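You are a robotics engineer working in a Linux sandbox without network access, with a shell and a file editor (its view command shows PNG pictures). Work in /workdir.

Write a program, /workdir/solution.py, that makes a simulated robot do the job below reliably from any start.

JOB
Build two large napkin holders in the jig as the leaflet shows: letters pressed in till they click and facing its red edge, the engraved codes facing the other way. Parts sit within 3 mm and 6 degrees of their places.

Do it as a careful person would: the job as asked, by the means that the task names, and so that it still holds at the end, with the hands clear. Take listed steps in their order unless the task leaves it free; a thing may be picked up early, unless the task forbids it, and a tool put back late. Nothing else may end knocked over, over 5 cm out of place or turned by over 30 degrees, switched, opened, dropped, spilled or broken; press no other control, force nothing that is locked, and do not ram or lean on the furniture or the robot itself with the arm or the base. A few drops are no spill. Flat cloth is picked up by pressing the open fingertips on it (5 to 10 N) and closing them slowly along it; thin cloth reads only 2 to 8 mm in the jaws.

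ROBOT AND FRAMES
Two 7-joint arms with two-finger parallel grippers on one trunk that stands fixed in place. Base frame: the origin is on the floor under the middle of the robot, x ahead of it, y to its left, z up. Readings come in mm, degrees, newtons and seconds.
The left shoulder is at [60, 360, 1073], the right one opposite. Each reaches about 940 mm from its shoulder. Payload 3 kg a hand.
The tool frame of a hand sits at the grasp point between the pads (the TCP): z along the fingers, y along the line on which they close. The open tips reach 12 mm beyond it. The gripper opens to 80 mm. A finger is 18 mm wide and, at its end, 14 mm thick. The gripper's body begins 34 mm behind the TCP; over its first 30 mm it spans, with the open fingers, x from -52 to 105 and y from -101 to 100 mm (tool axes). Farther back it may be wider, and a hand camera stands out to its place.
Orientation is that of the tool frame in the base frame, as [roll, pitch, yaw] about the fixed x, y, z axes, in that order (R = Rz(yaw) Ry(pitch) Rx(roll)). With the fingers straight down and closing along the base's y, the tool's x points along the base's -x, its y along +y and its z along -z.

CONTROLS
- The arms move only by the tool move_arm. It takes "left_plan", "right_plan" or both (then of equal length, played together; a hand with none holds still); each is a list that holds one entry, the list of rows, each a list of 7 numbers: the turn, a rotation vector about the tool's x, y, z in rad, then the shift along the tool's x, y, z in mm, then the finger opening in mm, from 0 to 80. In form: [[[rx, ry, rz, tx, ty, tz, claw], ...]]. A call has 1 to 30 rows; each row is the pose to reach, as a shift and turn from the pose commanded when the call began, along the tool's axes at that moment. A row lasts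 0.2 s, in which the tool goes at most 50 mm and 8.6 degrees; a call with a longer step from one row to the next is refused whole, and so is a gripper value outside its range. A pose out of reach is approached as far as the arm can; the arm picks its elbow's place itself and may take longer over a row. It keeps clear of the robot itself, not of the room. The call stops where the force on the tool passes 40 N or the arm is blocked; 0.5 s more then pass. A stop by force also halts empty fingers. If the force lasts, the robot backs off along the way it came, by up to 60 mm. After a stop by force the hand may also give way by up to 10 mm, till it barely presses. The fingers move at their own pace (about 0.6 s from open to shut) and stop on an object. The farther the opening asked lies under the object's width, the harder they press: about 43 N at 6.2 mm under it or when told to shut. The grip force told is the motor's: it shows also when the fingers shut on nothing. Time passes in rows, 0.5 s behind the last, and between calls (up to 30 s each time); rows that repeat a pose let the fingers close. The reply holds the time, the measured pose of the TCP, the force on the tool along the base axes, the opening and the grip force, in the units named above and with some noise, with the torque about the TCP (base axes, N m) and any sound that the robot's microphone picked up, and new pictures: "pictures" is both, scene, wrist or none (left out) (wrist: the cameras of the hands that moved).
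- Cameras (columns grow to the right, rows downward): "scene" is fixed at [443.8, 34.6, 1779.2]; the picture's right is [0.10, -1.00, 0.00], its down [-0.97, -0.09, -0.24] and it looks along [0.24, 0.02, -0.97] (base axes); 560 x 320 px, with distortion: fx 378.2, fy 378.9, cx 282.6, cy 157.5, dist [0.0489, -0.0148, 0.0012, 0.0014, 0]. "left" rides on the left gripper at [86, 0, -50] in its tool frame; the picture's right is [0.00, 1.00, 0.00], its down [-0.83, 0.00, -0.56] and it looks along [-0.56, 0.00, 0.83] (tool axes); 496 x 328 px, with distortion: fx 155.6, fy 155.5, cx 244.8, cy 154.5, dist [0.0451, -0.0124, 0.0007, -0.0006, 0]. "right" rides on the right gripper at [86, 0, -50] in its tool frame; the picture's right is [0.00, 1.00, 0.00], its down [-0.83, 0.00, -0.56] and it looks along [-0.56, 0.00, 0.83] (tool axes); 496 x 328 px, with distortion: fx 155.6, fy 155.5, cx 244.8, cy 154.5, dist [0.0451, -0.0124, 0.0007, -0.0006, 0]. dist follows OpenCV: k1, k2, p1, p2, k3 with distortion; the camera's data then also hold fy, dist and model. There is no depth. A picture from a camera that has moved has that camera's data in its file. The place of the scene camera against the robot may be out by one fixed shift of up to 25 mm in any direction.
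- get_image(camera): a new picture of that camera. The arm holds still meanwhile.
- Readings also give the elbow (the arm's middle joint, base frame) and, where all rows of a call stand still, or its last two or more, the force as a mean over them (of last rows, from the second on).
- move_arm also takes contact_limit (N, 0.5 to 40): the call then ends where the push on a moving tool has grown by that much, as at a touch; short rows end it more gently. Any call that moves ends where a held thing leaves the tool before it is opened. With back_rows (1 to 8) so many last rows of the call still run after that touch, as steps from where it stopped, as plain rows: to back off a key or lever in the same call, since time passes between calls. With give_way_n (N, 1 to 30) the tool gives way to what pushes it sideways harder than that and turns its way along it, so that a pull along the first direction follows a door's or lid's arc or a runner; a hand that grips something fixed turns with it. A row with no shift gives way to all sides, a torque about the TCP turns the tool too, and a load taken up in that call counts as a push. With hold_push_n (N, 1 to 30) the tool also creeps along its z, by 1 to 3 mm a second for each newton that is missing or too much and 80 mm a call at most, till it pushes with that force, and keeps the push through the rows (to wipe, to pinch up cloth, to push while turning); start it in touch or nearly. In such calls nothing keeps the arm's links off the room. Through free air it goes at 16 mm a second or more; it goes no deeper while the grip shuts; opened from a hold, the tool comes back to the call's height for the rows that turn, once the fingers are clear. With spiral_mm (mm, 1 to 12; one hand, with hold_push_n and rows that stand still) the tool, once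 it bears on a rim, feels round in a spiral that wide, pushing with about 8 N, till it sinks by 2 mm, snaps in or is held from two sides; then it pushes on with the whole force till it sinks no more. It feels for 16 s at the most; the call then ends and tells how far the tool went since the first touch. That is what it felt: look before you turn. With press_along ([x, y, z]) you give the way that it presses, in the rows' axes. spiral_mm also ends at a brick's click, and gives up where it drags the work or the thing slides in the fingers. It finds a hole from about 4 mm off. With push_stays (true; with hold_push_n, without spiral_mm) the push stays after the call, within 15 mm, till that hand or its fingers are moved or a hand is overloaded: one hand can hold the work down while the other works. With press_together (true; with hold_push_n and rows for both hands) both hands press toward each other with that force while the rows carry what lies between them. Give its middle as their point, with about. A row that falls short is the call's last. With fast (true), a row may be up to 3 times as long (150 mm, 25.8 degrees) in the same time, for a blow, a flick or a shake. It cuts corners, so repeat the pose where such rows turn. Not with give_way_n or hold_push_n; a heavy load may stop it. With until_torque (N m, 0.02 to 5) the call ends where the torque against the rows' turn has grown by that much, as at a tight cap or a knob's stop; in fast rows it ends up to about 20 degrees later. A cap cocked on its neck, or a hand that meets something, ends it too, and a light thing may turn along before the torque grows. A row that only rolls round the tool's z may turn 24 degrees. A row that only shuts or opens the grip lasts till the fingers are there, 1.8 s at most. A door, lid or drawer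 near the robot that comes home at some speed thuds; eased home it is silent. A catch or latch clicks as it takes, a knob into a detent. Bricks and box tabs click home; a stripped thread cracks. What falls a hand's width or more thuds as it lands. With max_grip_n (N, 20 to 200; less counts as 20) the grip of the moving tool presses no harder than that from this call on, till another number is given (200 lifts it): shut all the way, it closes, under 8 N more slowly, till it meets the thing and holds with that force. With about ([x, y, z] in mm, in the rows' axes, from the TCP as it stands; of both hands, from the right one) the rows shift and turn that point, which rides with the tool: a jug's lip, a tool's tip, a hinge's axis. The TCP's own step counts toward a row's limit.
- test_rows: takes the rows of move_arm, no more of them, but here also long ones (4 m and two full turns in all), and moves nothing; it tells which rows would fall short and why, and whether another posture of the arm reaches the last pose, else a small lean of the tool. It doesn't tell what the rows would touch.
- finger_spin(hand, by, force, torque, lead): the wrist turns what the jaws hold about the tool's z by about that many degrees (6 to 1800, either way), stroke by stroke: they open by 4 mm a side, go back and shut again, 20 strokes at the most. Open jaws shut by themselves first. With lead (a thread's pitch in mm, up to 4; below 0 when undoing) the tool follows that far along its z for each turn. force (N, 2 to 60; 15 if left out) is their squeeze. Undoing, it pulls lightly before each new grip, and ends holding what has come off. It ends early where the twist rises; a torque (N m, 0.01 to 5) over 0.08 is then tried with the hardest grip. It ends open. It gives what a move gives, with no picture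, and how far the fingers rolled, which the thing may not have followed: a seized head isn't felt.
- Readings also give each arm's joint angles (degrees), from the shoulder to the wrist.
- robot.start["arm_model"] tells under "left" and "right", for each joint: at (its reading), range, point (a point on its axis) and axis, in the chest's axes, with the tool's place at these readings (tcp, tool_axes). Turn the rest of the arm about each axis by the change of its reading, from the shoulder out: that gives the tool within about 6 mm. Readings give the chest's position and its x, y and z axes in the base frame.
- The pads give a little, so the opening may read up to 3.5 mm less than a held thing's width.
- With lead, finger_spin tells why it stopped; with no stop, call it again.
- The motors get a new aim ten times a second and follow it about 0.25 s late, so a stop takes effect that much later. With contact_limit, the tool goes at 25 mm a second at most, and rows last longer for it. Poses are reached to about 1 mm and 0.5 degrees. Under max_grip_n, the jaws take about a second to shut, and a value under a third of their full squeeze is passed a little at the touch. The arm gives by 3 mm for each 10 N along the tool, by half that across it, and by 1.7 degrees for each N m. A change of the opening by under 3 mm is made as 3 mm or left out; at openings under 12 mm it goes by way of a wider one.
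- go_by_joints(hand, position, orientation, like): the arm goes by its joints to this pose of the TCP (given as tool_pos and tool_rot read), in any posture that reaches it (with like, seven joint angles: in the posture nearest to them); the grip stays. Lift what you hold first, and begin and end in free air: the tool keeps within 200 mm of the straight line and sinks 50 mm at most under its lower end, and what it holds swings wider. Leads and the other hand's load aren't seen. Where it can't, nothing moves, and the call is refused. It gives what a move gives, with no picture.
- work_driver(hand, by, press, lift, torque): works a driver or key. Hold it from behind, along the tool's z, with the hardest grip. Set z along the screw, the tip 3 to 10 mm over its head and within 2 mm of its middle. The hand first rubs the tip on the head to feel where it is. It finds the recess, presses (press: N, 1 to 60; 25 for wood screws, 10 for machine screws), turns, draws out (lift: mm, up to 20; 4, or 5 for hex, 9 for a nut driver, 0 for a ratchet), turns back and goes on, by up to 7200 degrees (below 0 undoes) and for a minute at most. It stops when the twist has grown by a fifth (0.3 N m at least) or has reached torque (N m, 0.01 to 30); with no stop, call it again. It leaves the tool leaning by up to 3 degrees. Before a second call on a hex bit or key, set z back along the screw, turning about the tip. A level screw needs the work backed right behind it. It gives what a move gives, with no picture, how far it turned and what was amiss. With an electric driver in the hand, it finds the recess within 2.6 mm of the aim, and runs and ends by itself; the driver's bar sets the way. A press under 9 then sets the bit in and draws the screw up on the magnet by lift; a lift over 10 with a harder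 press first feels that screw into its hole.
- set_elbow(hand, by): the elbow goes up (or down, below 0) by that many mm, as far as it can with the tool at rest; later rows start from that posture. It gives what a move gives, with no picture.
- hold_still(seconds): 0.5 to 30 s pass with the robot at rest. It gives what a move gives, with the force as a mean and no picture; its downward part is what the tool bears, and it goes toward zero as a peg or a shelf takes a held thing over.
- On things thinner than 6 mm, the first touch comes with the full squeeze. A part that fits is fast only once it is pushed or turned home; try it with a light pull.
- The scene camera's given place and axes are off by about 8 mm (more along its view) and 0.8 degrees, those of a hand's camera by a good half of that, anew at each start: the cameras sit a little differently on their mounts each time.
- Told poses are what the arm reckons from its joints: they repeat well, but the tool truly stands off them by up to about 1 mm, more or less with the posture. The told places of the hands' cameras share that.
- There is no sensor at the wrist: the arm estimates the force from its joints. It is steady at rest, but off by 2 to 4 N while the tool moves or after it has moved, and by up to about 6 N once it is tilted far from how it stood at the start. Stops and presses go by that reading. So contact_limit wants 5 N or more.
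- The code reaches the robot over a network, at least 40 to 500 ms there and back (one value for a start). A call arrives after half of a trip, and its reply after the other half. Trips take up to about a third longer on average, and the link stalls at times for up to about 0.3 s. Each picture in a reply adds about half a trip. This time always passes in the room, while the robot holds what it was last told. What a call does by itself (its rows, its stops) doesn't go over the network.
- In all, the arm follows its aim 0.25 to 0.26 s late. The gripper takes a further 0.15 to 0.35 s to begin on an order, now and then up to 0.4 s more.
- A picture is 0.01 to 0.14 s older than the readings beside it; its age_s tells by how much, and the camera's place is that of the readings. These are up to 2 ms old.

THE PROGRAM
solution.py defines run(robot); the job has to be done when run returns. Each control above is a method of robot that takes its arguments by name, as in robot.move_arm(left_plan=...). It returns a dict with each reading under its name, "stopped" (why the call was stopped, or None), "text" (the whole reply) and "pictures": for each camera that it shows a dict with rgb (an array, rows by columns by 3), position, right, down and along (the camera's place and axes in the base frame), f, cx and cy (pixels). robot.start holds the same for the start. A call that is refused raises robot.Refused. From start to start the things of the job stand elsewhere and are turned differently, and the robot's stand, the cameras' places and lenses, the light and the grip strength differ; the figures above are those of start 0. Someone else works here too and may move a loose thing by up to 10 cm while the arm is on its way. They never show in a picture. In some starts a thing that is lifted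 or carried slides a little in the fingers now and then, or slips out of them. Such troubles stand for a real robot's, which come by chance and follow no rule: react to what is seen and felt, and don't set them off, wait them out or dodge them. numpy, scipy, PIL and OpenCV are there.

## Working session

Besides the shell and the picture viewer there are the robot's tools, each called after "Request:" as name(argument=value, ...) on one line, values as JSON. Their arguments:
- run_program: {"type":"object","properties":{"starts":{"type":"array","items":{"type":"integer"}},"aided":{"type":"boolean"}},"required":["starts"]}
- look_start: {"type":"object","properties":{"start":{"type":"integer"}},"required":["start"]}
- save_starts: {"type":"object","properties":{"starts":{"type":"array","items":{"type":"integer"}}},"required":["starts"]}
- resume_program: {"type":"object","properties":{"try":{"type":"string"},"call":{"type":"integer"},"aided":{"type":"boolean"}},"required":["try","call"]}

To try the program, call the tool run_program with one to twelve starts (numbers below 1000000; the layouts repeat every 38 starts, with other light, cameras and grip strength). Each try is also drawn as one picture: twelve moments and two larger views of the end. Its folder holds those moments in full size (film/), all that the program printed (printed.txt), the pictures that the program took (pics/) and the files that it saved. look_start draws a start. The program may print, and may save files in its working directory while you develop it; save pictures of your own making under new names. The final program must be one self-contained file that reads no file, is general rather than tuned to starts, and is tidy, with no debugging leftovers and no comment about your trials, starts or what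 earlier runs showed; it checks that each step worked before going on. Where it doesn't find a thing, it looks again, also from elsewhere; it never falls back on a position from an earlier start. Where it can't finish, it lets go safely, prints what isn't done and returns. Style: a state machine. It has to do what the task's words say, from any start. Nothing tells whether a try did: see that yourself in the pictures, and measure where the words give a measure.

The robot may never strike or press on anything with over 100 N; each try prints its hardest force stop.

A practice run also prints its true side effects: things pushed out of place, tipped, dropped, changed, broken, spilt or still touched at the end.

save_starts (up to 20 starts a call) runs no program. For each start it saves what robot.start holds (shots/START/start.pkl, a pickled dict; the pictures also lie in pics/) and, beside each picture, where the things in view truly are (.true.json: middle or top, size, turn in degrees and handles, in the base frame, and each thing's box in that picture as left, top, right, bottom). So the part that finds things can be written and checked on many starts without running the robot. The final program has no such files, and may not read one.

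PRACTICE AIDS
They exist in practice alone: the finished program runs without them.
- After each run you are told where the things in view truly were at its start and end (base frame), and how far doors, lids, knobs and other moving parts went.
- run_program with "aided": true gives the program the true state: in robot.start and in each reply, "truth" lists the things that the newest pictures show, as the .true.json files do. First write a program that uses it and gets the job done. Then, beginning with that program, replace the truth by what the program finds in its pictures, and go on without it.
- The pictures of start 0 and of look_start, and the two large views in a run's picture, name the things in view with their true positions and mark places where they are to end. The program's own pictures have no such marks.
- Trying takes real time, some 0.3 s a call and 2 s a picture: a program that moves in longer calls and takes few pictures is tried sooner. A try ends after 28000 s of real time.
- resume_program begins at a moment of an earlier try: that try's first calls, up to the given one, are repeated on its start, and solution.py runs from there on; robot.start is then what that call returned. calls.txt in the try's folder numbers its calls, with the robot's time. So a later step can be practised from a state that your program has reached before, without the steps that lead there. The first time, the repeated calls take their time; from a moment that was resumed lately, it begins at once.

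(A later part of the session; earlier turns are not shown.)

```bash
cd /workdir; ls; ls dev src; wc -l src/*.py; cat src/1_geometry.py
```

```text
__pycache__
dev
pics
runs
shots
solution.py
src
src_old_0030
src_old_0200
start0
v
dev:
all.py
ba.py
base.py
c0.py
c1.py
cam.py
chars_mean.pkl
clear.py
d36.py
dbg.py
e1.py
e10.py
e11.py
e2.py
e3.py
e4.py
e5.py
e6.py
e7.py
e8.py
e9.py
f1.py
f2.py
h1.py
h2.py
ik.py
kin.py
lib.py
log36.pkl
mk.sh
n.sh
p1.py
p2.py
p3.py
p4.py
plate_mean.npy
q1.py
q2.py
q3.py
q4.py
q5.py
q6.py
q7.py
reach.py
rs.py
s.py
s36.py
scan.py
shapes.py
sheet.py
soft.py
st.py
sum1.py
sum2.py
sum3.py
sum4.py
t1.py
t2.py
t3.py
trace.py
v1.py
v2.py
x1.py
x2.py
x3.py
x36.npy
x4.py
x5.py
x6.py
x7.py

src:
1_geometry.py
2_vision.py
3_arm.py
4_kit.py
5_plates.py
6_chars.py
7_rescue.py
8_job.py
  181 src/1_geometry.py
  248 src/2_vision.py
  249 src/3_arm.py
  207 src/4_kit.py
  297 src/5_plates.py
  232 src/6_chars.py
  264 src/7_rescue.py
  142 src/8_job.py
 1820 total
"""Builds two napkin holders in the jig, each kit with the arm on its side.

Lengths are in mm and angles in degrees. Poses are 4 x 4 matrices. The frame of a part has u to
the right and v upward as one reads it, and w out of its face, in which the origin lies. The
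jig's frame has u to the right, v away from the red edge and w up from the pockets' floor.
"""
from dataclasses import dataclass
from enum import Enum, auto
from functools import cached_property
from itertools import product

import cv2
import numpy as np
from scipy.ndimage import gaussian_filter1d, map_coordinates
from scipy.spatial import cKDTree
from scipy.spatial.distance import cdist
from scipy.spatial.transform import Rotation


# ---------------------------------------------------------------- poses

def shift(x=0.0, y=0.0, z=0.0):
    pose = np.eye(4)
    pose[:3, 3] = x, y, z
    return pose


def turn(axes, degrees):
    pose = np.eye(4)
    pose[:3, :3] = Rotation.from_euler(axes, degrees, degrees=True).as_matrix()
    return pose


def from_vector(vector):
    """The pose of a rotation vector in degrees followed by a shift."""
    pose = shift(*vector[3:6])
    pose[:3, :3] = cv2.Rodrigues(np.radians(vector[:3]))[0]
    return pose


def to_vector(pose):
    return np.r_[Rotation.from_matrix(pose[:3, :3]).as_rotvec(degrees=True), pose[:3, 3]]


inv = np.linalg.inv


def apply(pose, points):
    return np.asarray(points, float) @ pose[:3, :3].T + pose[:3, 3]


def gap(a, b):
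    """Distance and angle between two poses."""
    vector = to_vector(inv(a) @ b)
    return np.linalg.norm(vector[3:]), np.linalg.norm(vector[:3])


def raised(pose, by):
    return shift(z=by) @ pose


def at_height(pose, z):
    return raised(pose, z - pose[2, 3])


def placed(pose, point):
    return shift(*point - pose[:3, 3]) @ pose


def unit(vector):
    return vector / (np.linalg.norm(vector, axis=-1, keepdims=True) + 1e-12)


def angle_between(a, b):
    return np.degrees(np.arccos(np.clip(unit(a) @ unit(b), -1, 1)))


def heading(pose):
    return np.degrees(np.arctan2(pose[1, 0], pose[0, 0]))


def levelled(pose):
    return shift(*pose[:3, 3]) @ turn('z', heading(pose))


# ---------------------------------------------------------------- the parts

THICKNESS = 5.5                 # plates and characters
PIN_LENGTH = 4.5
FOOT_THICKNESS, FOOT_WIDTH = 9.0, 58.0
SLOT_U, SLOT_V, TAB_WIDTH = 42.0, 22.3, 27.0
PLATE_TOP, SHOULDER, TAB_END = 55.9, -47.4, -55.9
POCKET_U, FENCE_HEIGHT = 95.0, 5.0


def box(u, v, width, height):
    """A rectangle, clockwise."""
    return [(u + a * width / 2, v + b * height / 2) for a, b in ((-1, 1), (1, 1), (1, -1), (-1, -1))]


def oval(u, v, half_width, half_height):
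    """An ellipse, counter-clockwise."""
    return [(u + half_width * np.cos(a), v + half_height * np.sin(a)) for a in np.arange(12) * np.pi / 6]


def mirrored(half):
    """A clockwise outline from its right half."""
    return list(half) + [(-u, v) for u, v in reversed(half)]


class Shape:
    """A flat face: bright inside its clockwise outlines and dark inside the others.

    `channel` names the colour that it is bright in. With `bright_walls` its sides have that
    colour too, so that only the edges which face away from a camera tell where it is.
    """

    def __init__(self, outlines, step, holes=(), margin=4.0, channel='wood', bright_walls=False, thickness=THICKNESS):
        self.outlines = [np.array(outline, float) for outline in outlines]
        self.holes = np.array([(u, v, 0.0) for u, v in holes]).reshape(-1, 3)
        self.half = np.abs(np.vstack(self.outlines)).max(0)
        self.step, self.margin, self.channel, self.bright_walls = step, margin, channel, bright_walls
        self.thickness = thickness
        self.flip = shift(0, 0, -thickness) @ turn('y', 180)        # from the face's frame to the back's, and back
        points, tangents = [], []
        for outline in self.outlines:
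            for a, b in zip(outline, np.roll(outline, -1, 0)):
                length = np.linalg.norm(b - a)
                inset = 0.8 if length > 5 else 0.0
                count = max(1, round((length - 2 * inset) / step))
                for t in inset + (np.arange(count) + 0.5) / count * (length - 2 * inset):
                    points.append([*(a + (b - a) * t / length), 0.0])
                    tangents.append([*((b - a) / length), 0.0])
        self.points, self.tangents = np.array(points), np.array(tangents)

    @cached_property
    def back(self):
        """The shape as seen from behind."""
        return Shape([outline[::-1] * (-1, 1) for outline in self.outlines], self.step, self.holes[:, :2] * (-1, 1), thickness=self.thickness)

    def template(self, scale, angle):
        """The face as drawn at so many pixels a mm, and the mask of it and its margin."""
        outlines = [o @ turn('z', angle)[:2, :2].T * (scale, -scale) for o in self.outlines]
        half = np.ceil(np.abs(np.vstack(outlines)).max(0) + self.margin * scale).astype(int)
        size = 4 * (2 * half + 1)
        face = np.zeros(size[::-1], np.uint8)
        cv2.fillPoly(face, [np.round(4 * (o + half) + 1.5).astype(np.int32) for o in outlines], 255)
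        face = cv2.resize(face, None, fx=0.25, fy=0.25, interpolation=cv2.INTER_AREA)
        mask = np.zeros_like(face)
        hull = cv2.convexHull(np.round(np.vstack(outlines) + half).astype(np.int32))
        cv2.fillPoly(mask, [hull], 1)
        cv2.polylines(mask, [hull], True, 1, max(1, round(2 * self.margin * scale)))
        return face.astype(np.float32) / 255, mask.astype(np.float32)


PLATE_OUTLINE = mirrored([(63, PLATE_TOP), (69, 54.3), (73.4, 49.9), (75, 43.9), (75, SHOULDER),
                          (55.5, SHOULDER), (55.5, TAB_END), (28.5, TAB_END), (28.5, SHOULDER)])
DRILLED = Shape([PLATE_OUTLINE], 3.0, holes=[
    (-35.75, 49.1), (-5.9, 0.25), (1.85, 49.1), (36.8, 0.15), (-26.15, -9.3),
    (-20.15, -32.45), (-8.75, -8.85), (4.2, -31.65), (18.85, -9.3), (24.85, -32.45)])
ENGRAVED = Shape([PLATE_OUTLINE], 3.0)
FOOT = Shape([box(0, 0, 150, FOOT_WIDTH)] + [
    box(a * SLOT_U, b * SLOT_V, 27.2, 5.6)[::-1] for a in (-1, 1) for b in (-1, 1)], 2.5, thickness=FOOT_THICKNESS)
FENCES = Shape([fence for a in (-1, 1) for b in (-1, 1) for fence in (
    box(a * 63.6, b * 33.5, 23.4, 6.4), box(a * 79.7, b * 24.5, 6.2, 24.6))], 2.5, bright_walls=True)
RED_EDGE = Shape([box(0, 0, 378, 11.6)], 4.0, margin=8.0, channel='red')
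PIN = Shape([mirrored([(0.5, 2.25), (1.4, 0.6), (1.4, -2.25)])], 0.6, margin=1.5)
LETTER_K = Shape([[(-17.3, 26.2), (-4.9, 26.2), (-4.9, 7.2), (4.1, 26.2), (17.0, 26.2), (5.4, 2.6),
                   (17.3, -26.3), (4.1, -26.3), (-3.0, -8.0), (-4.9, -11.8), (-4.9, -26.3),
                   (-17.3, -26.3)]], 1.2)
LETTER_N = Shape([[(-19.3, 26.2), (-3.8, 26.2), (5.3, -1.5), (5.3, 26.2), (19.3, 26.2), (19.3, -26.2),
                   (3.8, -26.2), (-5.3, 1.5), (-5.3, -26.2), (-19.3, -26.2)]], 1.2)
DIGIT_5 = Shape([[(-10.0, 13.85), (9.0, 13.85), (9.0, 9.3), (-3.75, 9.3), (-3.75, 3.3), (-1.1, 4.0),
                  (1.8, 4.1), (5.3, 3.4), (8.2, 1.2), (9.8, -1.9), (10.1, -4.9), (9.7, -8.0),
                  (7.6, -11.3), (4.3, -13.3), (0.3, -13.9), (-4.0, -13.3), (-7.1, -11.6), (-9.2, -8.9),
                  (-9.8, -6.0), (-4.2, -5.9), (-2.6, -8.2), (0.1, -9.3), (2.8, -8.0), (4.2, -4.8),
                  (2.9, -1.6), (0.4, -0.5), (-2.2, -1.2), (-4.1, -2.8), (-10.0, -2.8)]], 1.0)
DIGIT_8 = Shape([mirrored([(1.5, 13.85), (4.15, 13.35), (7.4, 11.45), (9.3, 8.7), (9.65, 5.6), (8.9, 3.05),
                           (7.1, 0.7), (9.2, -1.85), (10.2, -5.45), (9.45, -8.9), (7.4, -11.65),
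                           (4.3, -13.35), (1.5, -13.85)]),
                 oval(0, 5.9, 3.55, 3.3), oval(0, -5.2, 3.85, 4.05)], 1.0)
```

```bash
cd /workdir; cat src/2_vision.py
```

```text
# ---------------------------------------------------------------- vision

BARS = [cv2.line(np.zeros((17, 17), np.uint8), (8 - a, 8 - b), (8 + a, 8 + b), 1) for a, b in (
    (8, 0), (8, 3), (6, 6), (3, 8), (0, 8), (-3, 8), (-6, 6), (-8, 3))]


def camera_pose(picture):
    pose = shift(*picture['position'])
    pose[:3, :3] = Rotation.from_matrix(np.array([picture['right'], picture['down'], picture['along']], float).T).as_matrix()
    return pose


class View:
    """A picture with its camera's told pose, which `mount` corrects in the camera's own axes."""

    def __init__(self, picture, told, mount=np.eye(4), tool=None, opening=80.0):
        self.told, self.mount, self.tool = told, mount, tool
        self.focal = np.array([picture['f'], picture.get('fy', picture['f'])])
        self.centre = np.array([picture['cx'], picture['cy']])
        self.dist = picture.get('dist', np.zeros(5))
        self.rgb = np.asarray(picture['rgb'], np.float32) / 255
        red, green, blue = np.moveaxis(self.rgb, 2, 0)
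        self.light = (red + green) / 2
        self.wood = np.minimum(red, green) - 0.8 * blue
        self.red = red - np.maximum(green, blue)
        self.free = np.zeros(red.shape, np.uint8)
        self.free[2:-2, 2:-2] = 1
        if tool is not None:
            self._mask_hand(opening)

    def _mask_hand(self, opening):
        def block(*sections):
            points = [(a * x, side * (opening / 2 + y), z) for x, ys, z in sections for y in ys for a in (-1, 1)]
            cv2.fillPoly(self.free, [cv2.convexHull(np.round(self.project(apply(self.tool, points))).astype(np.int32))], 0)

        for side in (-1, 1):
            block((9.5, (0, 14.5), 12), (9.5, (0, 14.5), -9))
            block((9.5, (7, 14.5), -9), (12, (12, 31), -36))
        self.free[int(self.project(apply(self.tool, (34, 0, -34)))[1]):] = 0

    @property
    def pose(self):
        return self.told @ self.mount

    def project(self, points, pose=None):
        """Pixels of points in the base frame; those out of sight land far outside the picture."""
        pose = self.pose if pose is None else pose
        q = (points - pose[:3, 3]) @ pose[:3, :3]
        depth = np.maximum(q[..., 2], 1.0)
        x, y = q[..., 0] / depth, q[..., 1] / depth
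        k1, k2, p1, p2 = self.dist[:4]
        r = np.minimum(x * x + y * y, 4.0)
        radial = 1 + k1 * r + k2 * r * r
        pixels = np.stack([x * radial + 2 * p1 * x * y + p2 * (r + 2 * x * x),
                           y * radial + p1 * (r + 2 * y * y) + 2 * p2 * x * y], -1) * self.focal + self.centre
        return np.where(((q[..., 2] > 1) & (r < 4))[..., None], pixels, -1e3)

    def sees(self, pixels):
        return map_coordinates(self.free, [pixels[..., 1], pixels[..., 0]], order=0) > 0

    def flatten(self, channel, plane, half, scale):
        """A channel as it lies on a plane, v upward, and where it is seen."""
        n = np.round(np.array(half) * scale).astype(int)
        u, v = np.meshgrid(np.arange(-n[0], n[0] + 1) / scale, np.arange(n[1], -n[1] - 1, -1) / scale)
        pixels = self.project(apply(plane, np.dstack([u, v, 0 * u]))).astype(np.float32)
        return cv2.remap(channel, pixels, None, cv2.INTER_LINEAR), cv2.remap(self.free, pixels, None, cv2.INTER_NEAREST) > 0

    def search(self, shape, plane, reach, angles=(0,), scale=1.0):
        """Matches of a shape on a plane, within reach of its origin: (score, pose), best first."""
        image, seen = self.flatten(getattr(self, shape.channel), plane, [reach + np.hypot(*shape.half) + shape.margin + 2] * 2, scale)
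        seen = seen.astype(np.float32)
        image = image * seen
        middle = np.array(image.shape) // 2
        n = int(reach * scale)
        window = np.s_[middle[0] - n:middle[0] + n + 1, middle[1] - n:middle[1] + n + 1]
        scores = []
        for angle in angles:
            face, mask = shape.template(scale, angle)
            face = cv2.GaussianBlur(face, (0, 0), 0.7) * mask
            count, t, tt, i, ii, it = (cv2.filter2D(a, -1, b)[window].astype(float) for a, b in (
                (seen, mask), (seen, face), (seen, face * face), (image, mask), (image * image, mask), (image, face)))
            count = np.maximum(count, 1)
            spread = np.maximum(tt - t * t / count, 0.02 * count) * (np.maximum(ii - i * i / count, 0) + 0.01 ** 2 * count)
            scores.append((it - t * i / count) / np.sqrt(spread) * np.minimum(1, count / mask.sum() / 0.8))
        best, which = np.max(scores, 0), np.argmax(scores, 0)
        matches = []
        for _ in range(4):
            row, column = np.unravel_index(best.argmax(), best.shape)
            matches.append((best[row, column], plane @ shift((column - n) / scale, (n - row) / scale) @ turn('z', angles[which[row, column]])))
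            cv2.circle(best, (int(column), int(row)), int(shape.half.min() * scale), -1.0, -1)
        return matches

    def edges(self, shape, pose, reach, chosen):
        """Where the outline's points are seen: (points, pixels, normals, weights) and how many were sought."""
        points = shape.points[chosen]
        pixels = self.project(apply(pose, points))
        along = self.project(apply(pose, points + 0.5 * shape.tangents[chosen])) - pixels
        along /= np.linalg.norm(along, axis=1, keepdims=True) + 1e-9
        normals = np.c_[along[:, 1], -along[:, 0]]
        offsets = np.arange(-reach - 1.5, reach + 1.51, 0.25)
        rays = pixels[:, None] + offsets[None, :, None] * normals[:, None]
        visible = self.sees(pixels) & self.sees(pixels - 2 * normals) & self.sees(pixels + normals)
        if shape.bright_walls:
            visible &= np.cross(shape.tangents[chosen], apply(inv(pose), self.pose[:3, 3]) - points)[:, 2] < 5
        image = getattr(self, shape.channel)
        profile = np.mean([map_coordinates(image, np.moveaxis((rays + d * along[:, None])[..., ::-1], 2, 0), order=1, mode='nearest')
                           for d in (-0.7, 0, 0.7)], 0)
        fall = -4 * gaussian_filter1d(profile, 2.2, axis=1, order=1, mode='nearest')
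        peak = 6 + (fall * np.exp(-0.5 * (offsets / (1.2 * reach)) ** 2))[:, 6:-6].argmax(1)
        rows = np.arange(len(points))
        for _ in range(2):
            peak += np.sign(fall[rows, peak + 1] - fall[rows, peak - 1]).astype(int) * (
                np.maximum(fall[rows, peak + 1], fall[rows, peak - 1]) > fall[rows, peak])
        a, b, c = (fall[rows, peak + k] for k in (-1, 0, 1))
        offset = offsets[peak] + 0.125 * (c - a) / np.maximum(2 * b - a - c, 1e-6)
        strong = np.percentile(b[visible], 75) if visible.any() else 1.0
        found = visible & (b >= np.maximum(a, c)) & (b > max(0.012, 0.25 * strong))
        seen = pixels + offset[:, None] * normals
        return (points[found], seen[found], normals[found], np.minimum(b[found] / strong, 1)), visible.sum()

    def spots(self, points, pose, reach):
        """Where dark holes are seen, in the form of `edges`, as two marks each."""
        found, seen = [], []
        for point, pixel in zip(points, self.project(apply(pose, points))):
            radius = 1.6 * self.focal[0] / np.linalg.norm(apply(pose, point) - self.pose[:3, 3])
            n = int(reach + radius + 5)
            if not self.sees(pixel + np.array(box(0, 0, 2 * radius + 5, 2 * radius + 5))).all():
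                continue
            corner = np.round(pixel) - n
            patch = cv2.getRectSubPix(self.light, (2 * n + 1, 2 * n + 1), tuple(np.round(pixel)))
            dark = 1 - patch / np.maximum(cv2.morphologyEx(cv2.GaussianBlur(patch, (0, 0), 0.7), cv2.MORPH_CLOSE, np.ones((int(radius + 3) * 2 + 1,) * 2)), 0.02)
            grid = np.dstack(np.meshgrid(np.arange(2 * n + 1), np.arange(2 * n + 1)))
            smooth = cv2.GaussianBlur(dark, (0, 0), 0.5 * radius)
            at = grid.reshape(-1, 2)[(smooth * (np.linalg.norm(grid - n, axis=2) <= reach + 1)).argmax()]
            depth = dark[at[1], at[0]]
            if depth < 0.2:
                continue
            for _ in range(3):
                weight = np.clip(dark - 0.4 * depth, 0, None) * (np.linalg.norm(grid - at, axis=2) < radius + 2)
                at = (weight[..., None] * grid).sum((0, 1)) / weight.sum()
            found += [point] * 2
            seen += [corner + at] * 2
        return (np.reshape(found, (-1, 3)), np.reshape(seen, (-1, 2)), np.tile(np.eye(2), (len(found) // 2, 1)), np.full(len(found), 6.0))

    def match_holes(self, holes, guess, reach, spread):
        """The pose near the guess at which a pattern of holes falls on dark dots."""
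        scale, half = 2.0, np.abs(holes[:, :2]).max(0) + reach + 8
        image, seen = self.flatten(self.light, guess, half, scale)
        around = cv2.morphologyEx(cv2.GaussianBlur(image, (0, 0), 1.0), cv2.MORPH_CLOSE, np.ones((17, 17)))
        dark = cv2.GaussianBlur(1 - image / np.maximum(around, 0.02), (0, 0), 1.6)
        dark -= np.max([cv2.morphologyEx(dark, cv2.MORPH_OPEN, bar) for bar in BARS], 0)
        dark *= cv2.erode(seen.astype(np.uint8), np.ones((9, 9)))
        rows, columns = np.nonzero((dark == cv2.dilate(dark, np.ones((9, 9)))) & (dark > 0.08))
        if len(rows) < 3:
            return guess
        dots = np.c_[columns - image.shape[1] // 2, image.shape[0] // 2 - rows, 0 * rows] / scale
        worth = np.minimum(dark[rows, columns] / 0.25, 1)

        def merit(pose):
            return (worth * np.exp(-(cdist(apply(pose, holes), dots) / 3) ** 2)).max(1).sum()

        turned = [turn('z', angle) for angle in np.arange(-12, 13, 3)]
        tries = [shift(*(dot - hole)) @ pose for pose in turned for hole in apply(pose, holes) for dot in dots
                 if np.linalg.norm(dot - hole) <= reach]
        if not tries:
            return guess
        distances = cdist(apply(max(tries, key=merit), holes), dots)
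        paired = distances.min(1) < 5
        pixels = self.project(apply(guess, dots[distances.argmin(1)[paired]]))
        x = np.zeros(6)
        for tolerance in (50.0, 2.0):
            x = solve(lambda x: (pixels - self.project(apply(guess @ from_vector(x), holes[paired]))).ravel(), np.ones(pixels.size), x, spread, tolerance)
        return guess @ from_vector(x)

    def misses(self, marks, pose, camera=None):
        points, pixels, normals, _ = marks
        return ((pixels - self.project(apply(pose, points), camera)) * normals).sum(1)


def solve(misses, weights, start, spread, scale):
    """Robust least squares. `spread` is how far each unknown may be expected to lie from zero."""
    x, spread = np.array(start, float), np.asarray(spread, float)
    for _ in range(4):
        r = misses(x)
        slopes = np.array([(misses(x + step) - r) * 100 for step in np.eye(len(x)) / 100]).T
        w = weights / (1 + (r / scale) ** 2) ** 2 / 0.3 ** 2
        x -= np.linalg.solve(slopes.T @ (w[:, None] * slopes) + np.diag(spread ** -2), slopes.T @ (w * r) + x / spread ** 2)
    return x


FLAT = (0.02, 0.02, 10, 10, 10, 0.02)           # spreads: turns about and shifts along u, v, w
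LYING = (0.15, 0.15, 10, 10, 10, 0.5)
FREE = (3, 3, 10, 10, 10, 4)


class Fit:
    """The pose of a shape from its edges and holes in views, and the share of them that agree."""

    def __init__(self, shape, views, guess, spread=LYING, reach=4.0, where=None, holes=None):
        chosen = np.ones(len(shape.points), bool) if where is None else where(shape.points, shape.tangents)
        holes = shape.holes if holes is None else holes
        x = np.zeros(7)
        for r in [r for r in (10.0, 6.0, 4.0, 2.5) if r <= reach] + [1.5, 1.5]:
            pose = guess @ from_vector(x)
            edges, sought = zip(*(view.edges(shape, pose, r, chosen) for view in views))
            spots = [view.spots(holes if r <= 4 else holes[:0], pose, r) for view in views]
            self.marks = [tuple(np.concatenate(pair) for pair in zip(e, s)) for e, s in zip(edges, spots)]
            is_edge = np.concatenate([np.r_[np.ones(len(e[0])), np.zeros(len(s[0]))] for e, s in zip(edges, spots)])

            def misses(x):
                pose = guess @ from_vector(x)
                return np.concatenate([view.misses(m, pose) for view, m in zip(views, self.marks)]) - x[6] * is_edge

            x = solve(misses, np.concatenate([m[3] for m in self.marks]), x, (*spread, 0.15), 0.5 * r)
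        self.pose, self.bloom = guess @ from_vector(x), x[6]
        good = np.abs(misses(x)) < 0.7
        self.share = (good * is_edge).sum() / max(sum(sought), 0.3 * chosen.sum() * len(views), 1)
        self.holes = int((good * (1 - is_edge)).sum()) // 2
        self.scatter = np.median(np.abs(misses(x))) if len(good) else np.inf


def fit_drilled(view, guess, reach=15.0, spread=FREE):
    return Fit(DRILLED, [view], view.match_holes(DRILLED.holes, guess, reach, spread), spread, 2.5)


def calibrate(sightings, height=None):
    """The mount that makes views agree, the things' poses and the scatter in pixels that is left.

    `sightings` holds (shape, view, fit) of things that lie flat and still, at that height if it is
    known. Each view may also be a little off by itself, as the arm's told poses are.
    """
    poses = {shape: at_height(levelled(fit.pose), height or fit.pose[2, 3]) for shape, _, fit in sightings}
    views = list(dict.fromkeys(view for _, view, _ in sightings))

    def misses(x):
        mount, *errors = [from_vector(vector) for vector in x[1:].reshape(-1, 6)]
        things = {shape: pose @ error for (shape, pose), error in zip(poses.items(), errors)}
        cameras = {view: view.told @ error @ mount for view, error in zip(views, errors[len(poses):])}
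        return np.concatenate([view.misses(fit.marks[0], things[shape], cameras[view]) for shape, view, fit in sightings]) - x[0]

    spread = (0.5,) + (0.4, 0.4, 0.4, 4, 4, 4) + (0.1, 0.1, 10, 10, 10, 0.1 if height else 10) * len(poses) + (0.07, 0.07, 0.07, 0.35, 0.35, 0.35) * len(views)
    x = np.zeros(len(spread))
    for scale in (20.0, 0.7):
        x = solve(misses, 0.2 * np.concatenate([fit.marks[0][3] for *_, fit in sightings]), x, spread, scale)
    mount, *errors = [from_vector(vector) for vector in x[1:].reshape(-1, 6)]
    return mount, {shape: pose @ error for (shape, pose), error in zip(poses.items(), errors)}, np.median(np.abs(misses(x)))
```

```bash
cd /workdir; cat src/3_arm.py
```

```text
# ---------------------------------------------------------------- the arms

class Failed(Exception):
    """A step did not work."""


AHEAD = turn('z', -90)          # a frame in which v points away from the robot
TRAVEL_HEIGHT = 905.0
LONGEST_STRETCH = 715.0
WRIST_DOWN = np.array((20, 15, 0, 120, 0, 55, -120))            # postures, as joint angles
WRIST_AHEAD = np.array((30, 10, -5, 135, -135, 40, -20))
WRIST_INWARD = np.array((15, 0, 0, 135, 65, 35, 75))
WRIST_ROUND = np.array((45, 35, -38, 110, -20, 52, 110))
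SWING = ((0, 0, 0), (0.35, 45, 30), (0.7, 70, 25), (1, 75, 0))  # from down to ahead: share of the way, tilt, heading
WOBBLE = [shift(*(2.0 * (1 - k / 17) * np.array([np.cos(2.1 * k), np.sin(2.1 * k), (-1) ** k]))) for k in range(18)]


def by_corner(pose, side):
    """The tool's pose that puts a corner of the fingertips, toward the camera (1) or away from it (-1), at `pose`."""
    return pose @ shift(-9 * side, 0, -12)


def line(start, end, step=45.0, angle=8.0):
    """Evenly spaced poses after `start`, up to `end`."""
    distance, degrees = gap(start, end)
    count = max(1, int(np.ceil(max(distance / step, degrees / angle))))
    vector = to_vector(inv(start) @ end)
    return [start @ from_vector(vector * k / count) for k in range(1, count + 1)]


class Arm:
    """One arm. `aim` is the pose last commanded and `pose` the one last measured.
    `load` is the part in the hand and `held` its pose in the tool's frame."""

    def __init__(self, robot, side):
        self.robot, self.side = robot, side
        self.sign = 1 if side == 'left' else -1
        self.shoulder = np.add(robot.start['chest position'], robot.start['arm_model'][side]['point'][0])
        self.mount = np.eye(4)
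        self.claw, self.clicks = 80.0, 0
        self.load = self.held = None
        self.staging = (560, self.sign * 220, 1010)
        self.parking = shift(430, self.sign * 370, 1000) @ AHEAD @ self.hand(45)
        self.read(robot.start)
        self.aim = self.pose
        self.camera = inv(self.pose) @ camera_pose(robot.start['pictures'][side])

    def read(self, reply, aim=None):
        self.pose = shift(*reply[f'{self.side}_tool_pos']) @ turn('xyz', reply[f'{self.side}_tool_rot'])
        self.force = np.array(reply[f'{self.side}_ft_force'])
        self.opening = reply[f'{self.side}_gripper_width']
        self.joints = np.array(reply[f'{self.side}_joint angles'])
        self.stopped, self.pictures = reply['stopped'], reply.get('pictures')
        self.aim = self.pose if self.stopped else aim
        self.clicks += 'snap' in reply['text']
        if self.load and (self.opening < 2 or 'left the tool' in reply['text']):
            self.unload(Status.ASTRAY)
            raise Failed(f'it slipped out of the {self.side} hand')

    # ------------------------------------------------------------ poses

    def hand(self, yaw=0.0, tilt=0.0, lean=0.0):
        """An orientation in a frame with w up. At zero the fingers point down and close along u,
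        with the camera toward v. Yaw turns the camera outward, lean tips the fingers inward and
        tilt tips them toward v."""
        return turn('zyx', (self.sign * yaw, -self.sign * lean, tilt)) @ turn('xz', (180, 90))

    def pinch(self, u, v, depth, tilt):
        """The tool's pose on a face: closing along u, its lowest edge at (u, v) and that deep."""
        return by_corner(shift(u, v, -depth) @ self.hand(0, tilt), 1 if tilt < 0 else -1)

    def attitude(self, pose):
        """How far the fingers are swung from straight down, as a rotation vector, and the yaw."""
        swing = unit(np.array([pose[1, 2], -pose[0, 2], 0])) * np.degrees(np.arccos(np.clip(-pose[2, 2], -1, 1)))
        yaw = self.sign * heading(from_vector(np.r_[-swing, 0, 0, 0]) @ pose)
        return np.r_[swing, (yaw + 55) % 360 - 55]

    def stretch(self, pose):
        """The distance from the shoulder to the wrist at this pose."""
        to_wrist = (self.shoulder - pose[:3, 3]) @ pose[:3, :3] + (0, 0, 207)
        return np.hypot(to_wrist[2], np.hypot(*to_wrist[:2]) - 88)

    def least_tilt(self, pose_at, start=0.0, limit=LONGEST_STRETCH - 10):
        """The smallest tilt from `start` on at which the arm reaches `pose_at(tilt)`."""
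        for tilt in np.arange(start, 70, 0.5):
            if self.stretch(pose_at(tilt)) <= limit:
                return tilt
        raise Failed(f'the {self.side} arm cannot reach that far')

    def facing(self, place, distance, yaw=0.0, tilt=0.0, lean=0.0):
        """A pose from which the camera sees the place beside the fingers."""
        return place @ self.hand(yaw, tilt, lean) @ shift(0.33 * distance - 86, 0, 50 - 0.95 * distance)

    def over(self, place, distance=130.0, yaw=0.0, tilt=20.0, lean=0.0):
        """Like `facing`, with more tilt where the reach asks for it."""
        tilt = self.least_tilt(lambda t: self.facing(place, distance, yaw, t, lean), tilt, LONGEST_STRETCH - 20)
        return self.facing(place, distance, yaw, tilt, lean)

    @property
    def turned_up(self):
        """Whether the wrist is turned over, so that the fingers can point ahead."""
        return self.joints[4] < -75 and self.aim[0, 2] > 0.7

    # ------------------------------------------------------------ motions

    def play(self, poses, claw=None, **options):
        """Goes through the poses. False if something stopped the arm."""
        self.claw = self.claw if claw is None else claw
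        for k in range(0, len(poses), 20):
            vectors = [to_vector(inv(self.aim) @ pose) for pose in poses[k:k + 20]]
            rows = [[float(x) for x in (*np.radians(v[:3]), *v[3:], self.claw)] for v in vectors]
            self.read(self.robot.move_arm(**{f'{self.side}_plan': [rows]}, **options), poses[k:k + 20][-1])
            if self.stopped:
                return False
        return True

    def move(self, *targets, step=45.0, angle=8.0):
        """Goes through free air, and checks that it got there."""
        for _ in range(2):
            poses = [p for a, b in zip((self.aim,) + targets, targets) for p in line(a, b, step, angle)]
            if not self.play(poses + poses[-1:]):
                break
            distance, degrees = gap(self.aim, self.pose)
            if distance < 6 and degrees < 2:
                return
            note('off', to_vector(inv(self.aim) @ self.pose))
            self.aim, targets = self.pose, targets[-1:]
        raise Failed(f'the {self.side} arm did not get to its pose ({self.stopped or "out of reach"})')

    def sweep(self, target):
        """Poses that lead straight to the target and turn the way round that the wrist allows."""
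        a, b = (np.r_[self.attitude(pose), pose[:3, 3]] for pose in (self.aim, target))
        count = int(max(np.linalg.norm((b - a)[:3]) + abs(b[3] - a[3]), np.linalg.norm((b - a)[4:]) / 5.5) / 8) + 1
        steps = [a + (b - a) * k / count for k in range(1, count)]
        return [from_vector(np.r_[x[:3], x[4:]]) @ AHEAD @ self.hand(x[3]) for x in steps] + [target]

    def rise(self, height):
        if self.aim[2, 3] < height - 1:
            self.move(at_height(self.aim, height))

    def travel(self, target, height=TRAVEL_HEIGHT):
        """Goes up, across and down."""
        self.rise(height)
        self.move(*self.sweep(at_height(target, max(height, target[2, 3]))))
        if target[2, 3] < height:
            self.move(target)

    def by_joints(self, pose, posture):
        """Goes to the pose by the joints, in the posture nearest to that one. False if there is no way."""
        angles = Rotation.from_matrix(pose[:3, :3]).as_euler('xyz', degrees=True)
        try:
            reply = self.robot.go_by_joints(hand=self.side, position=pose[:3, 3].tolist(), orientation=angles.tolist(), like=posture.tolist())
        except self.robot.Refused as e:
            note('refused', desc(pose), e)
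            return False
        self.read(reply, pose)
        note('joints', self.side, self.joints.round(), '%.1f' % self.robot.dt)
        if self.stopped:
            raise Failed(f'the {self.side} arm was stopped ({self.stopped})')
        return True

    def repose(self, point, orientation, posture):
        """Goes to a point in free air, and there by the joints to that orientation and posture."""
        for x, outward, z in ((0, 0, 0), (-20, 30, 20), (20, -30, 30), (0, 60, 50)):
            self.move(placed(self.aim, np.add(point, (x, self.sign * outward, z))))
            if self.by_joints(placed(orientation, self.aim[:3, 3]), posture):
                return
        raise Failed(f'the {self.side} wrist found no way to turn over')

    def swing(self, place, up):
        """Turns the wrist up or down at a place, in steps so short that the fingers stay near it."""
        steps = [(place @ turn('z', self.sign * outward) @ self.hand(0, tilt), WRIST_DOWN + share * (WRIST_AHEAD - WRIST_DOWN))
                 for share, tilt, outward in SWING[::1 if up else -1]]
        self.move(steps[0][0])
        if not all(self.by_joints(*step) for step in steps[1:]):
            self.repose(raised(place, 110)[:3, 3], *steps[-1])

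    def turn_up(self):
        if not self.turned_up:
            self.repose(self.staging, AHEAD @ self.hand(0, 70), WRIST_AHEAD)

    def park(self):
        """Takes the arm out of the way, in its plain posture."""
        if gap(self.aim, self.parking)[0] > 1:
            self.rise(960)
            if self.turned_up:
                self.move(shift(*self.staging) @ AHEAD @ self.hand(0, 70))
            self.repose(self.staging, self.parking, WRIST_DOWN)
            self.move(self.parking)

    def lean(self, target, step=1.5):
        """Goes toward a target that lies a little inside something. Gives the pose at which it rests."""
        self.play(line(self.aim, target, step, 2.0) + [target] * 2)
        return self.pose

    def settle(self, target, tolerance=0.35):
        """Comes to rest at the target in fading wobbles, which free the joints of their friction.
        What is left of the error is the arm's sag, and goes into `aim`."""
        for k in range(6):
            self.move(*[target @ wobble for wobble in WOBBLE])
            error = self.pose[:3, 3] - target[:3, 3]
            if gap(self.pose, target)[1] > 0.7:
                self.aim = self.pose
            elif (np.abs(error) < tolerance).all():
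                break
            else:
                self.aim = shift(*error / (k + 1)) @ self.aim

    def touch(self, place, v, tilt):
        """The pose of a level face, at the height at which the shut fingertips feel it."""
        tips = self.pinch(0, v, 0, tilt)
        self.move(raised(place, 3) @ tips)
        height = (self.lean(raised(place, -2.5) @ tips, 1) @ inv(tips))[2, 3]
        note('touch', height - place[2, 3], self.force)
        self.move(raised(place, 8) @ tips)
        return at_height(place, height)

    # ------------------------------------------------------------ the fingers and the camera

    def grip(self, opening, force=200):
        """Opens or shuts the fingers."""
        self.play([self.aim] * 3, opening, max_grip_n=force)

    def seize(self, part, pose, width, force=200):
        """Shuts the fingers on the part at that pose, and checks that they hold something of that width."""
        before = self.claw
        self.grip(0, force)
        note('seize', part.name, self.opening, width)
        if not width - 3.5 < self.opening < width + 2:
            self.grip(min(max(before, width + 8), 80))
            raise Failed(f'the {self.side} hand did not get hold of it')
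        self.load, self.held = part, inv(self.pose) @ pose
        part.status = Status.HELD

    def unload(self, status):
        self.load.pose, self.load.status = self.pose @ self.held, status
        self.load = None

    def release(self, opening, status):
        """Lets go of the load, which then has that status."""
        self.unload(status)
        self.grip(min(opening, 80))

    def look(self):
        """Comes to rest and takes a picture."""
        self.play([self.aim], pictures='wrist')
        return View(self.pictures[self.side], self.pose @ self.camera, self.mount, self.pose, self.opening)
```

```bash
cd /workdir; cat src/4_kit.py
```

```text
# ---------------------------------------------------------------- a kit and its parts

UPRIGHT = turn('x', 90)         # a plate that stands with its face toward the red edge
TRAY_TOP = 12.3                 # the faces of the characters on their rails, in the jig's frame
CALIBRATION_VIEWS = [(105, 200, 0, 20), (150, 110, 0, 20), (55, 110, 0, 20), (105, 120, 0, -5), (105, 130, 0, 45),
                     (105, 120, 45, 10), (105, 120, 90, 0, -15), (105, 120, 90, 0, 15), (105, 120, 135, 0),
                     (135, 110, 180, -10), (75, 110, 180, -10)]
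AROUND = np.array(sorted(product(range(-2, 3), repeat=2), key=lambda p: p[0] ** 2 + 1.1 * p[1] ** 2))


class Status(Enum):
    WAITING = auto()            # at its home
    ASTRAY = auto()             # somewhere near its pose
    HELD = auto()
    FITTED = auto()
    LEFT = auto()               # given up


def find_jig(arm):
    """The jig's pose, from its red edge."""
    for x, outward, tilt in ((560, 60, 25), (480, 0, 15), (620, 160, 35), (560, -60, 25)):
        arm.travel(shift(x, outward * arm.sign, 1000) @ AHEAD @ arm.hand(0, tilt))
        view = arm.look()
        score, pose = view.search(RED_EDGE, shift(730, 0, 748) @ AHEAD, 200, range(-12, 13, 3), 0.5)[0]
        fit = Fit(RED_EDGE, [view], pose, FLAT)
        note('jig', score, fit.share)
        if score > 0.5:
            return fit.pose @ shift(0, 46.4)
    raise Failed('the jig was not found')


class Kit:
    """The pocket and the parts on one side, with the arm on that side and the other as its helper."""

    def __init__(self, arm, helper, jig):
        self.arm, self.helper, self.jig = arm, helper, jig
        self.out = -arm.sign
        self.pocket = self.place(POCKET_U, 0, 0)
        self.other = self.foot = self.front = self.rear = None
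        self.characters = []

    def place(self, outward, v, w):
        return self.jig @ shift(self.out * outward, v, w)

    def calibrate(self):
        """Finds how the arm's camera sits, from views of the two letters and a touch on one of them."""
        arm = self.arm
        letters = {glyph.shape: self.place(*glyph.tray, TRAY_TOP) for glyph in GLYPHS if not glyph.digit}
        sightings = []
        for outward, distance, *angles in CALIBRATION_VIEWS:
            arm.travel(arm.over(self.place(outward, -129.5, TRAY_TOP), distance, *angles), 0 if sightings else TRAVEL_HEIGHT)
            view = arm.look()
            for shape, place in letters.items():
                fit = Fit(shape, [view], view.search(shape, place, 20)[0][1], (0.7, 0.7, 10, 10, 10, 5))
                if fit.share > 0.6:
                    sightings.append((shape, view, fit))
        if len(sightings) < 6:
            raise Failed(f'the {arm.side} camera did not see the letters')
        _, poses, _ = calibrate(sightings)
        letter, v = (poses[LETTER_N], 0) if LETTER_N in poses else (poses[LETTER_K], -6)
        arm.grip(0)
        arm.travel(raised(letter, 20) @ arm.pinch(0, v, 0, 3), 0)
        height = arm.touch(letter, v, 3)[2, 3]
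        arm.grip(80)
        arm.mount, _, scatter = calibrate(sightings, height)
        note('mount', to_vector(arm.mount), scatter, len(sightings))
        if scatter > 0.5:
            raise Failed(f'the views of the {arm.side} camera do not agree')

    def measure_pocket(self):
        arm = self.arm
        views = []
        for distance, *angles in ((150, 0, 30), (130, 90, 10, -10)):
            arm.travel(arm.over(self.pocket @ shift(0, -10), distance, *angles), 860)
            views.append(arm.look())
        top = views[0].search(FENCES, raised(self.pocket, FENCE_HEIGHT), 15, (-2, 0, 2))[0][1]
        fit = Fit(FENCES, views, top, LYING[:5] + (3,))
        note('pocket', desc(fit.pose), fit.share)
        if fit.share < 0.3:
            raise Failed(f'the {arm.side} pocket was not found')
        self.pocket = raised(levelled(fit.pose), -FENCE_HEIGHT)
        self.jig = self.pocket @ shift(-self.out * POCKET_U)

    def list_parts(self, other):
        self.other = other
        self.foot, self.front, self.rear = Foot(self), DrilledPlate(self), EngravedPlate(self)
        self.characters = [Character(self, glyph) for glyph in GLYPHS]

    def watch(self):
        """The helper's view of the foot from the front."""
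        helper = self.helper
        pose = helper.over(self.foot.pose @ shift(-self.out * 20, -25, 37), 200, 0, 60, 15)
        if not helper.turned_up:
            helper.turn_up()
            helper.travel(shift(-50) @ pose)
        helper.move(pose)
        return helper.look()


class Part:
    """A part of a kit. It waits at `home`, and `pose` is where it was last seen or left.

    It is built in by `find`, `take` and `install`, once the part that it `needs` is fitted."""

    def __init__(self, kit, name, shape, home, needs=None):
        self.kit, self.arm, self.helper, self.out = kit, kit.arm, kit.helper, kit.out
        self.name, self.shape, self.needs = f'{kit.arm.side} {name}', shape, needs
        self.home = self.pose = home
        self.status, self.failures = Status.WAITING, 0

    def accept(self, fit, share):
        """Takes the fit for the part's pose at home, if it is good enough."""
        note('find', self.name, desc(inv(self.pose) @ fit.pose), fit.share, fit.holes)
        if fit.share < share:
            self.status = Status.ASTRAY
            raise Failed('it is not where it was expected')
        self.pose = fit.pose

    def sight(self, arm, distance, height=TRAVEL_HEIGHT, spread=LYING, **angles):
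        """Looks at the part where it lies flat, and fits its shape."""
        arm.travel(arm.over(levelled(self.pose), distance, **angles), height)
        view = arm.look()
        return Fit(self.shape, [view], view.search(self.shape, levelled(self.pose), 25, range(-10, 11, 5))[0][1], spread)

    def back_off(self):
        """Takes the hands out of tight places, after a step has failed."""
        for arm in (self.arm, self.helper):
            if arm.load:
                arm.move(raised(arm.aim, 20))
            elif gap(arm.aim, arm.parking)[0] > 1:
                arm.move(arm.aim @ shift(0, 0, -25))


class Foot(Part):
    def __init__(self, kit):
        super().__init__(kit, 'foot', FOOT, kit.place(315, -200.5, 14.6))

    @property
    def seat(self):
        return raised(self.kit.pocket, FOOT_THICKNESS)

    def find(self):
        self.helper.park()
        self.accept(self.sight(self.arm, 170, yaw=180, tilt=0), 0.45)

    def take(self):
        """Pushes the foot a little away from the rack behind it, and grips it across its width."""
        arm = self.arm
        arm.grip(0)
        start, end = (by_corner(levelled(self.pose) @ shift(0, v, -6) @ arm.hand(180, 10), 1) for v in (34, 22))
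        arm.travel(start, 0)
        arm.move(end, step=3)
        arm.move(raised(start, 25))
        arm.grip(80)
        self.pose = self.pose @ shift(0, -8)
        self.accept(self.sight(arm, 170, 0, yaw=180, tilt=0), 0.45)
        gripped = levelled(self.pose) @ shift(0, -7)
        arm.travel(by_corner(gripped @ shift(self.out * 10, 0, -6) @ arm.hand(90, 3, 20), 1))
        arm.seize(self, gripped, FOOT_WIDTH)
        arm.move(shift(-15, 0, 30) @ arm.aim)

    def measure_hold(self):
        arm = self.arm
        fit = Fit(FOOT, [arm.look()], arm.pose @ arm.held, FREE, 10)
        note('held', desc(inv(arm.pose @ arm.held) @ fit.pose), fit.share)
        arm.held = inv(arm.pose) @ fit.pose

    def install(self):
        """Lays the foot between the fences. Where the reach asks for a tilt, it is slid against the near ones."""
        arm, pocket = self.arm, self.kit.pocket

        def pose_at(tilt, u=0.0, v=0.0, w=0.0):
            return pocket @ shift(u, v - FOOT_WIDTH / 2, w) @ turn('x', tilt) @ shift(0, FOOT_WIDTH / 2, FOOT_THICKNESS) @ inv(arm.held)

        self.measure_hold()
        tilt = arm.least_tilt(lambda t: pose_at(t, 0, 2), 1)
        behind = 2.5 if tilt > 7 else 0.0
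        if gap(arm.aim, pose_at(tilt))[0] > 80:
            arm.move(placed(arm.aim, self.kit.place(150, -200, 60)[:3, 3]))
        arm.travel(pose_at(tilt, 0, behind, 25), 0)
        self.measure_hold()
        for u, v in 1.2 * AROUND[:9] + (0, behind):
            arm.settle(pose_at(tilt, u, v, 9), 0.5)
            height = (arm.lean(pose_at(tilt, u, v, -2)) - pose_at(tilt))[2, 3]
            note('down', tilt, u, v, height, arm.force)
            if height < (4.4 if behind else 2.5):
                break
        else:
            raise Failed('it did not go between the fences')
        arm.lean(pose_at(tilt, u, v, height))
        if behind:
            arm.lean(pose_at(tilt, u, -2, height), 1)
            arm.lean(placed(arm.aim, arm.pose[:3, 3]))
        arm.release(FOOT_WIDTH + 6, Status.ASTRAY)
        arm.move(raised(arm.aim, 30))
        arm.grip(80)
        self.pose = self.seat
        self.accept(self.sight(arm, 140, 0, FREE, tilt=25), 0.45)
        if not self.seated(self.pose):
            raise Failed('it does not lie flat in its pocket')
        self.status = Status.FITTED

    def seated(self, pose):
        error = to_vector(inv(self.seat) @ pose)
        return np.abs(error[:3]).max() < 2.5 and np.abs(error[3:]).max() < 3
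```

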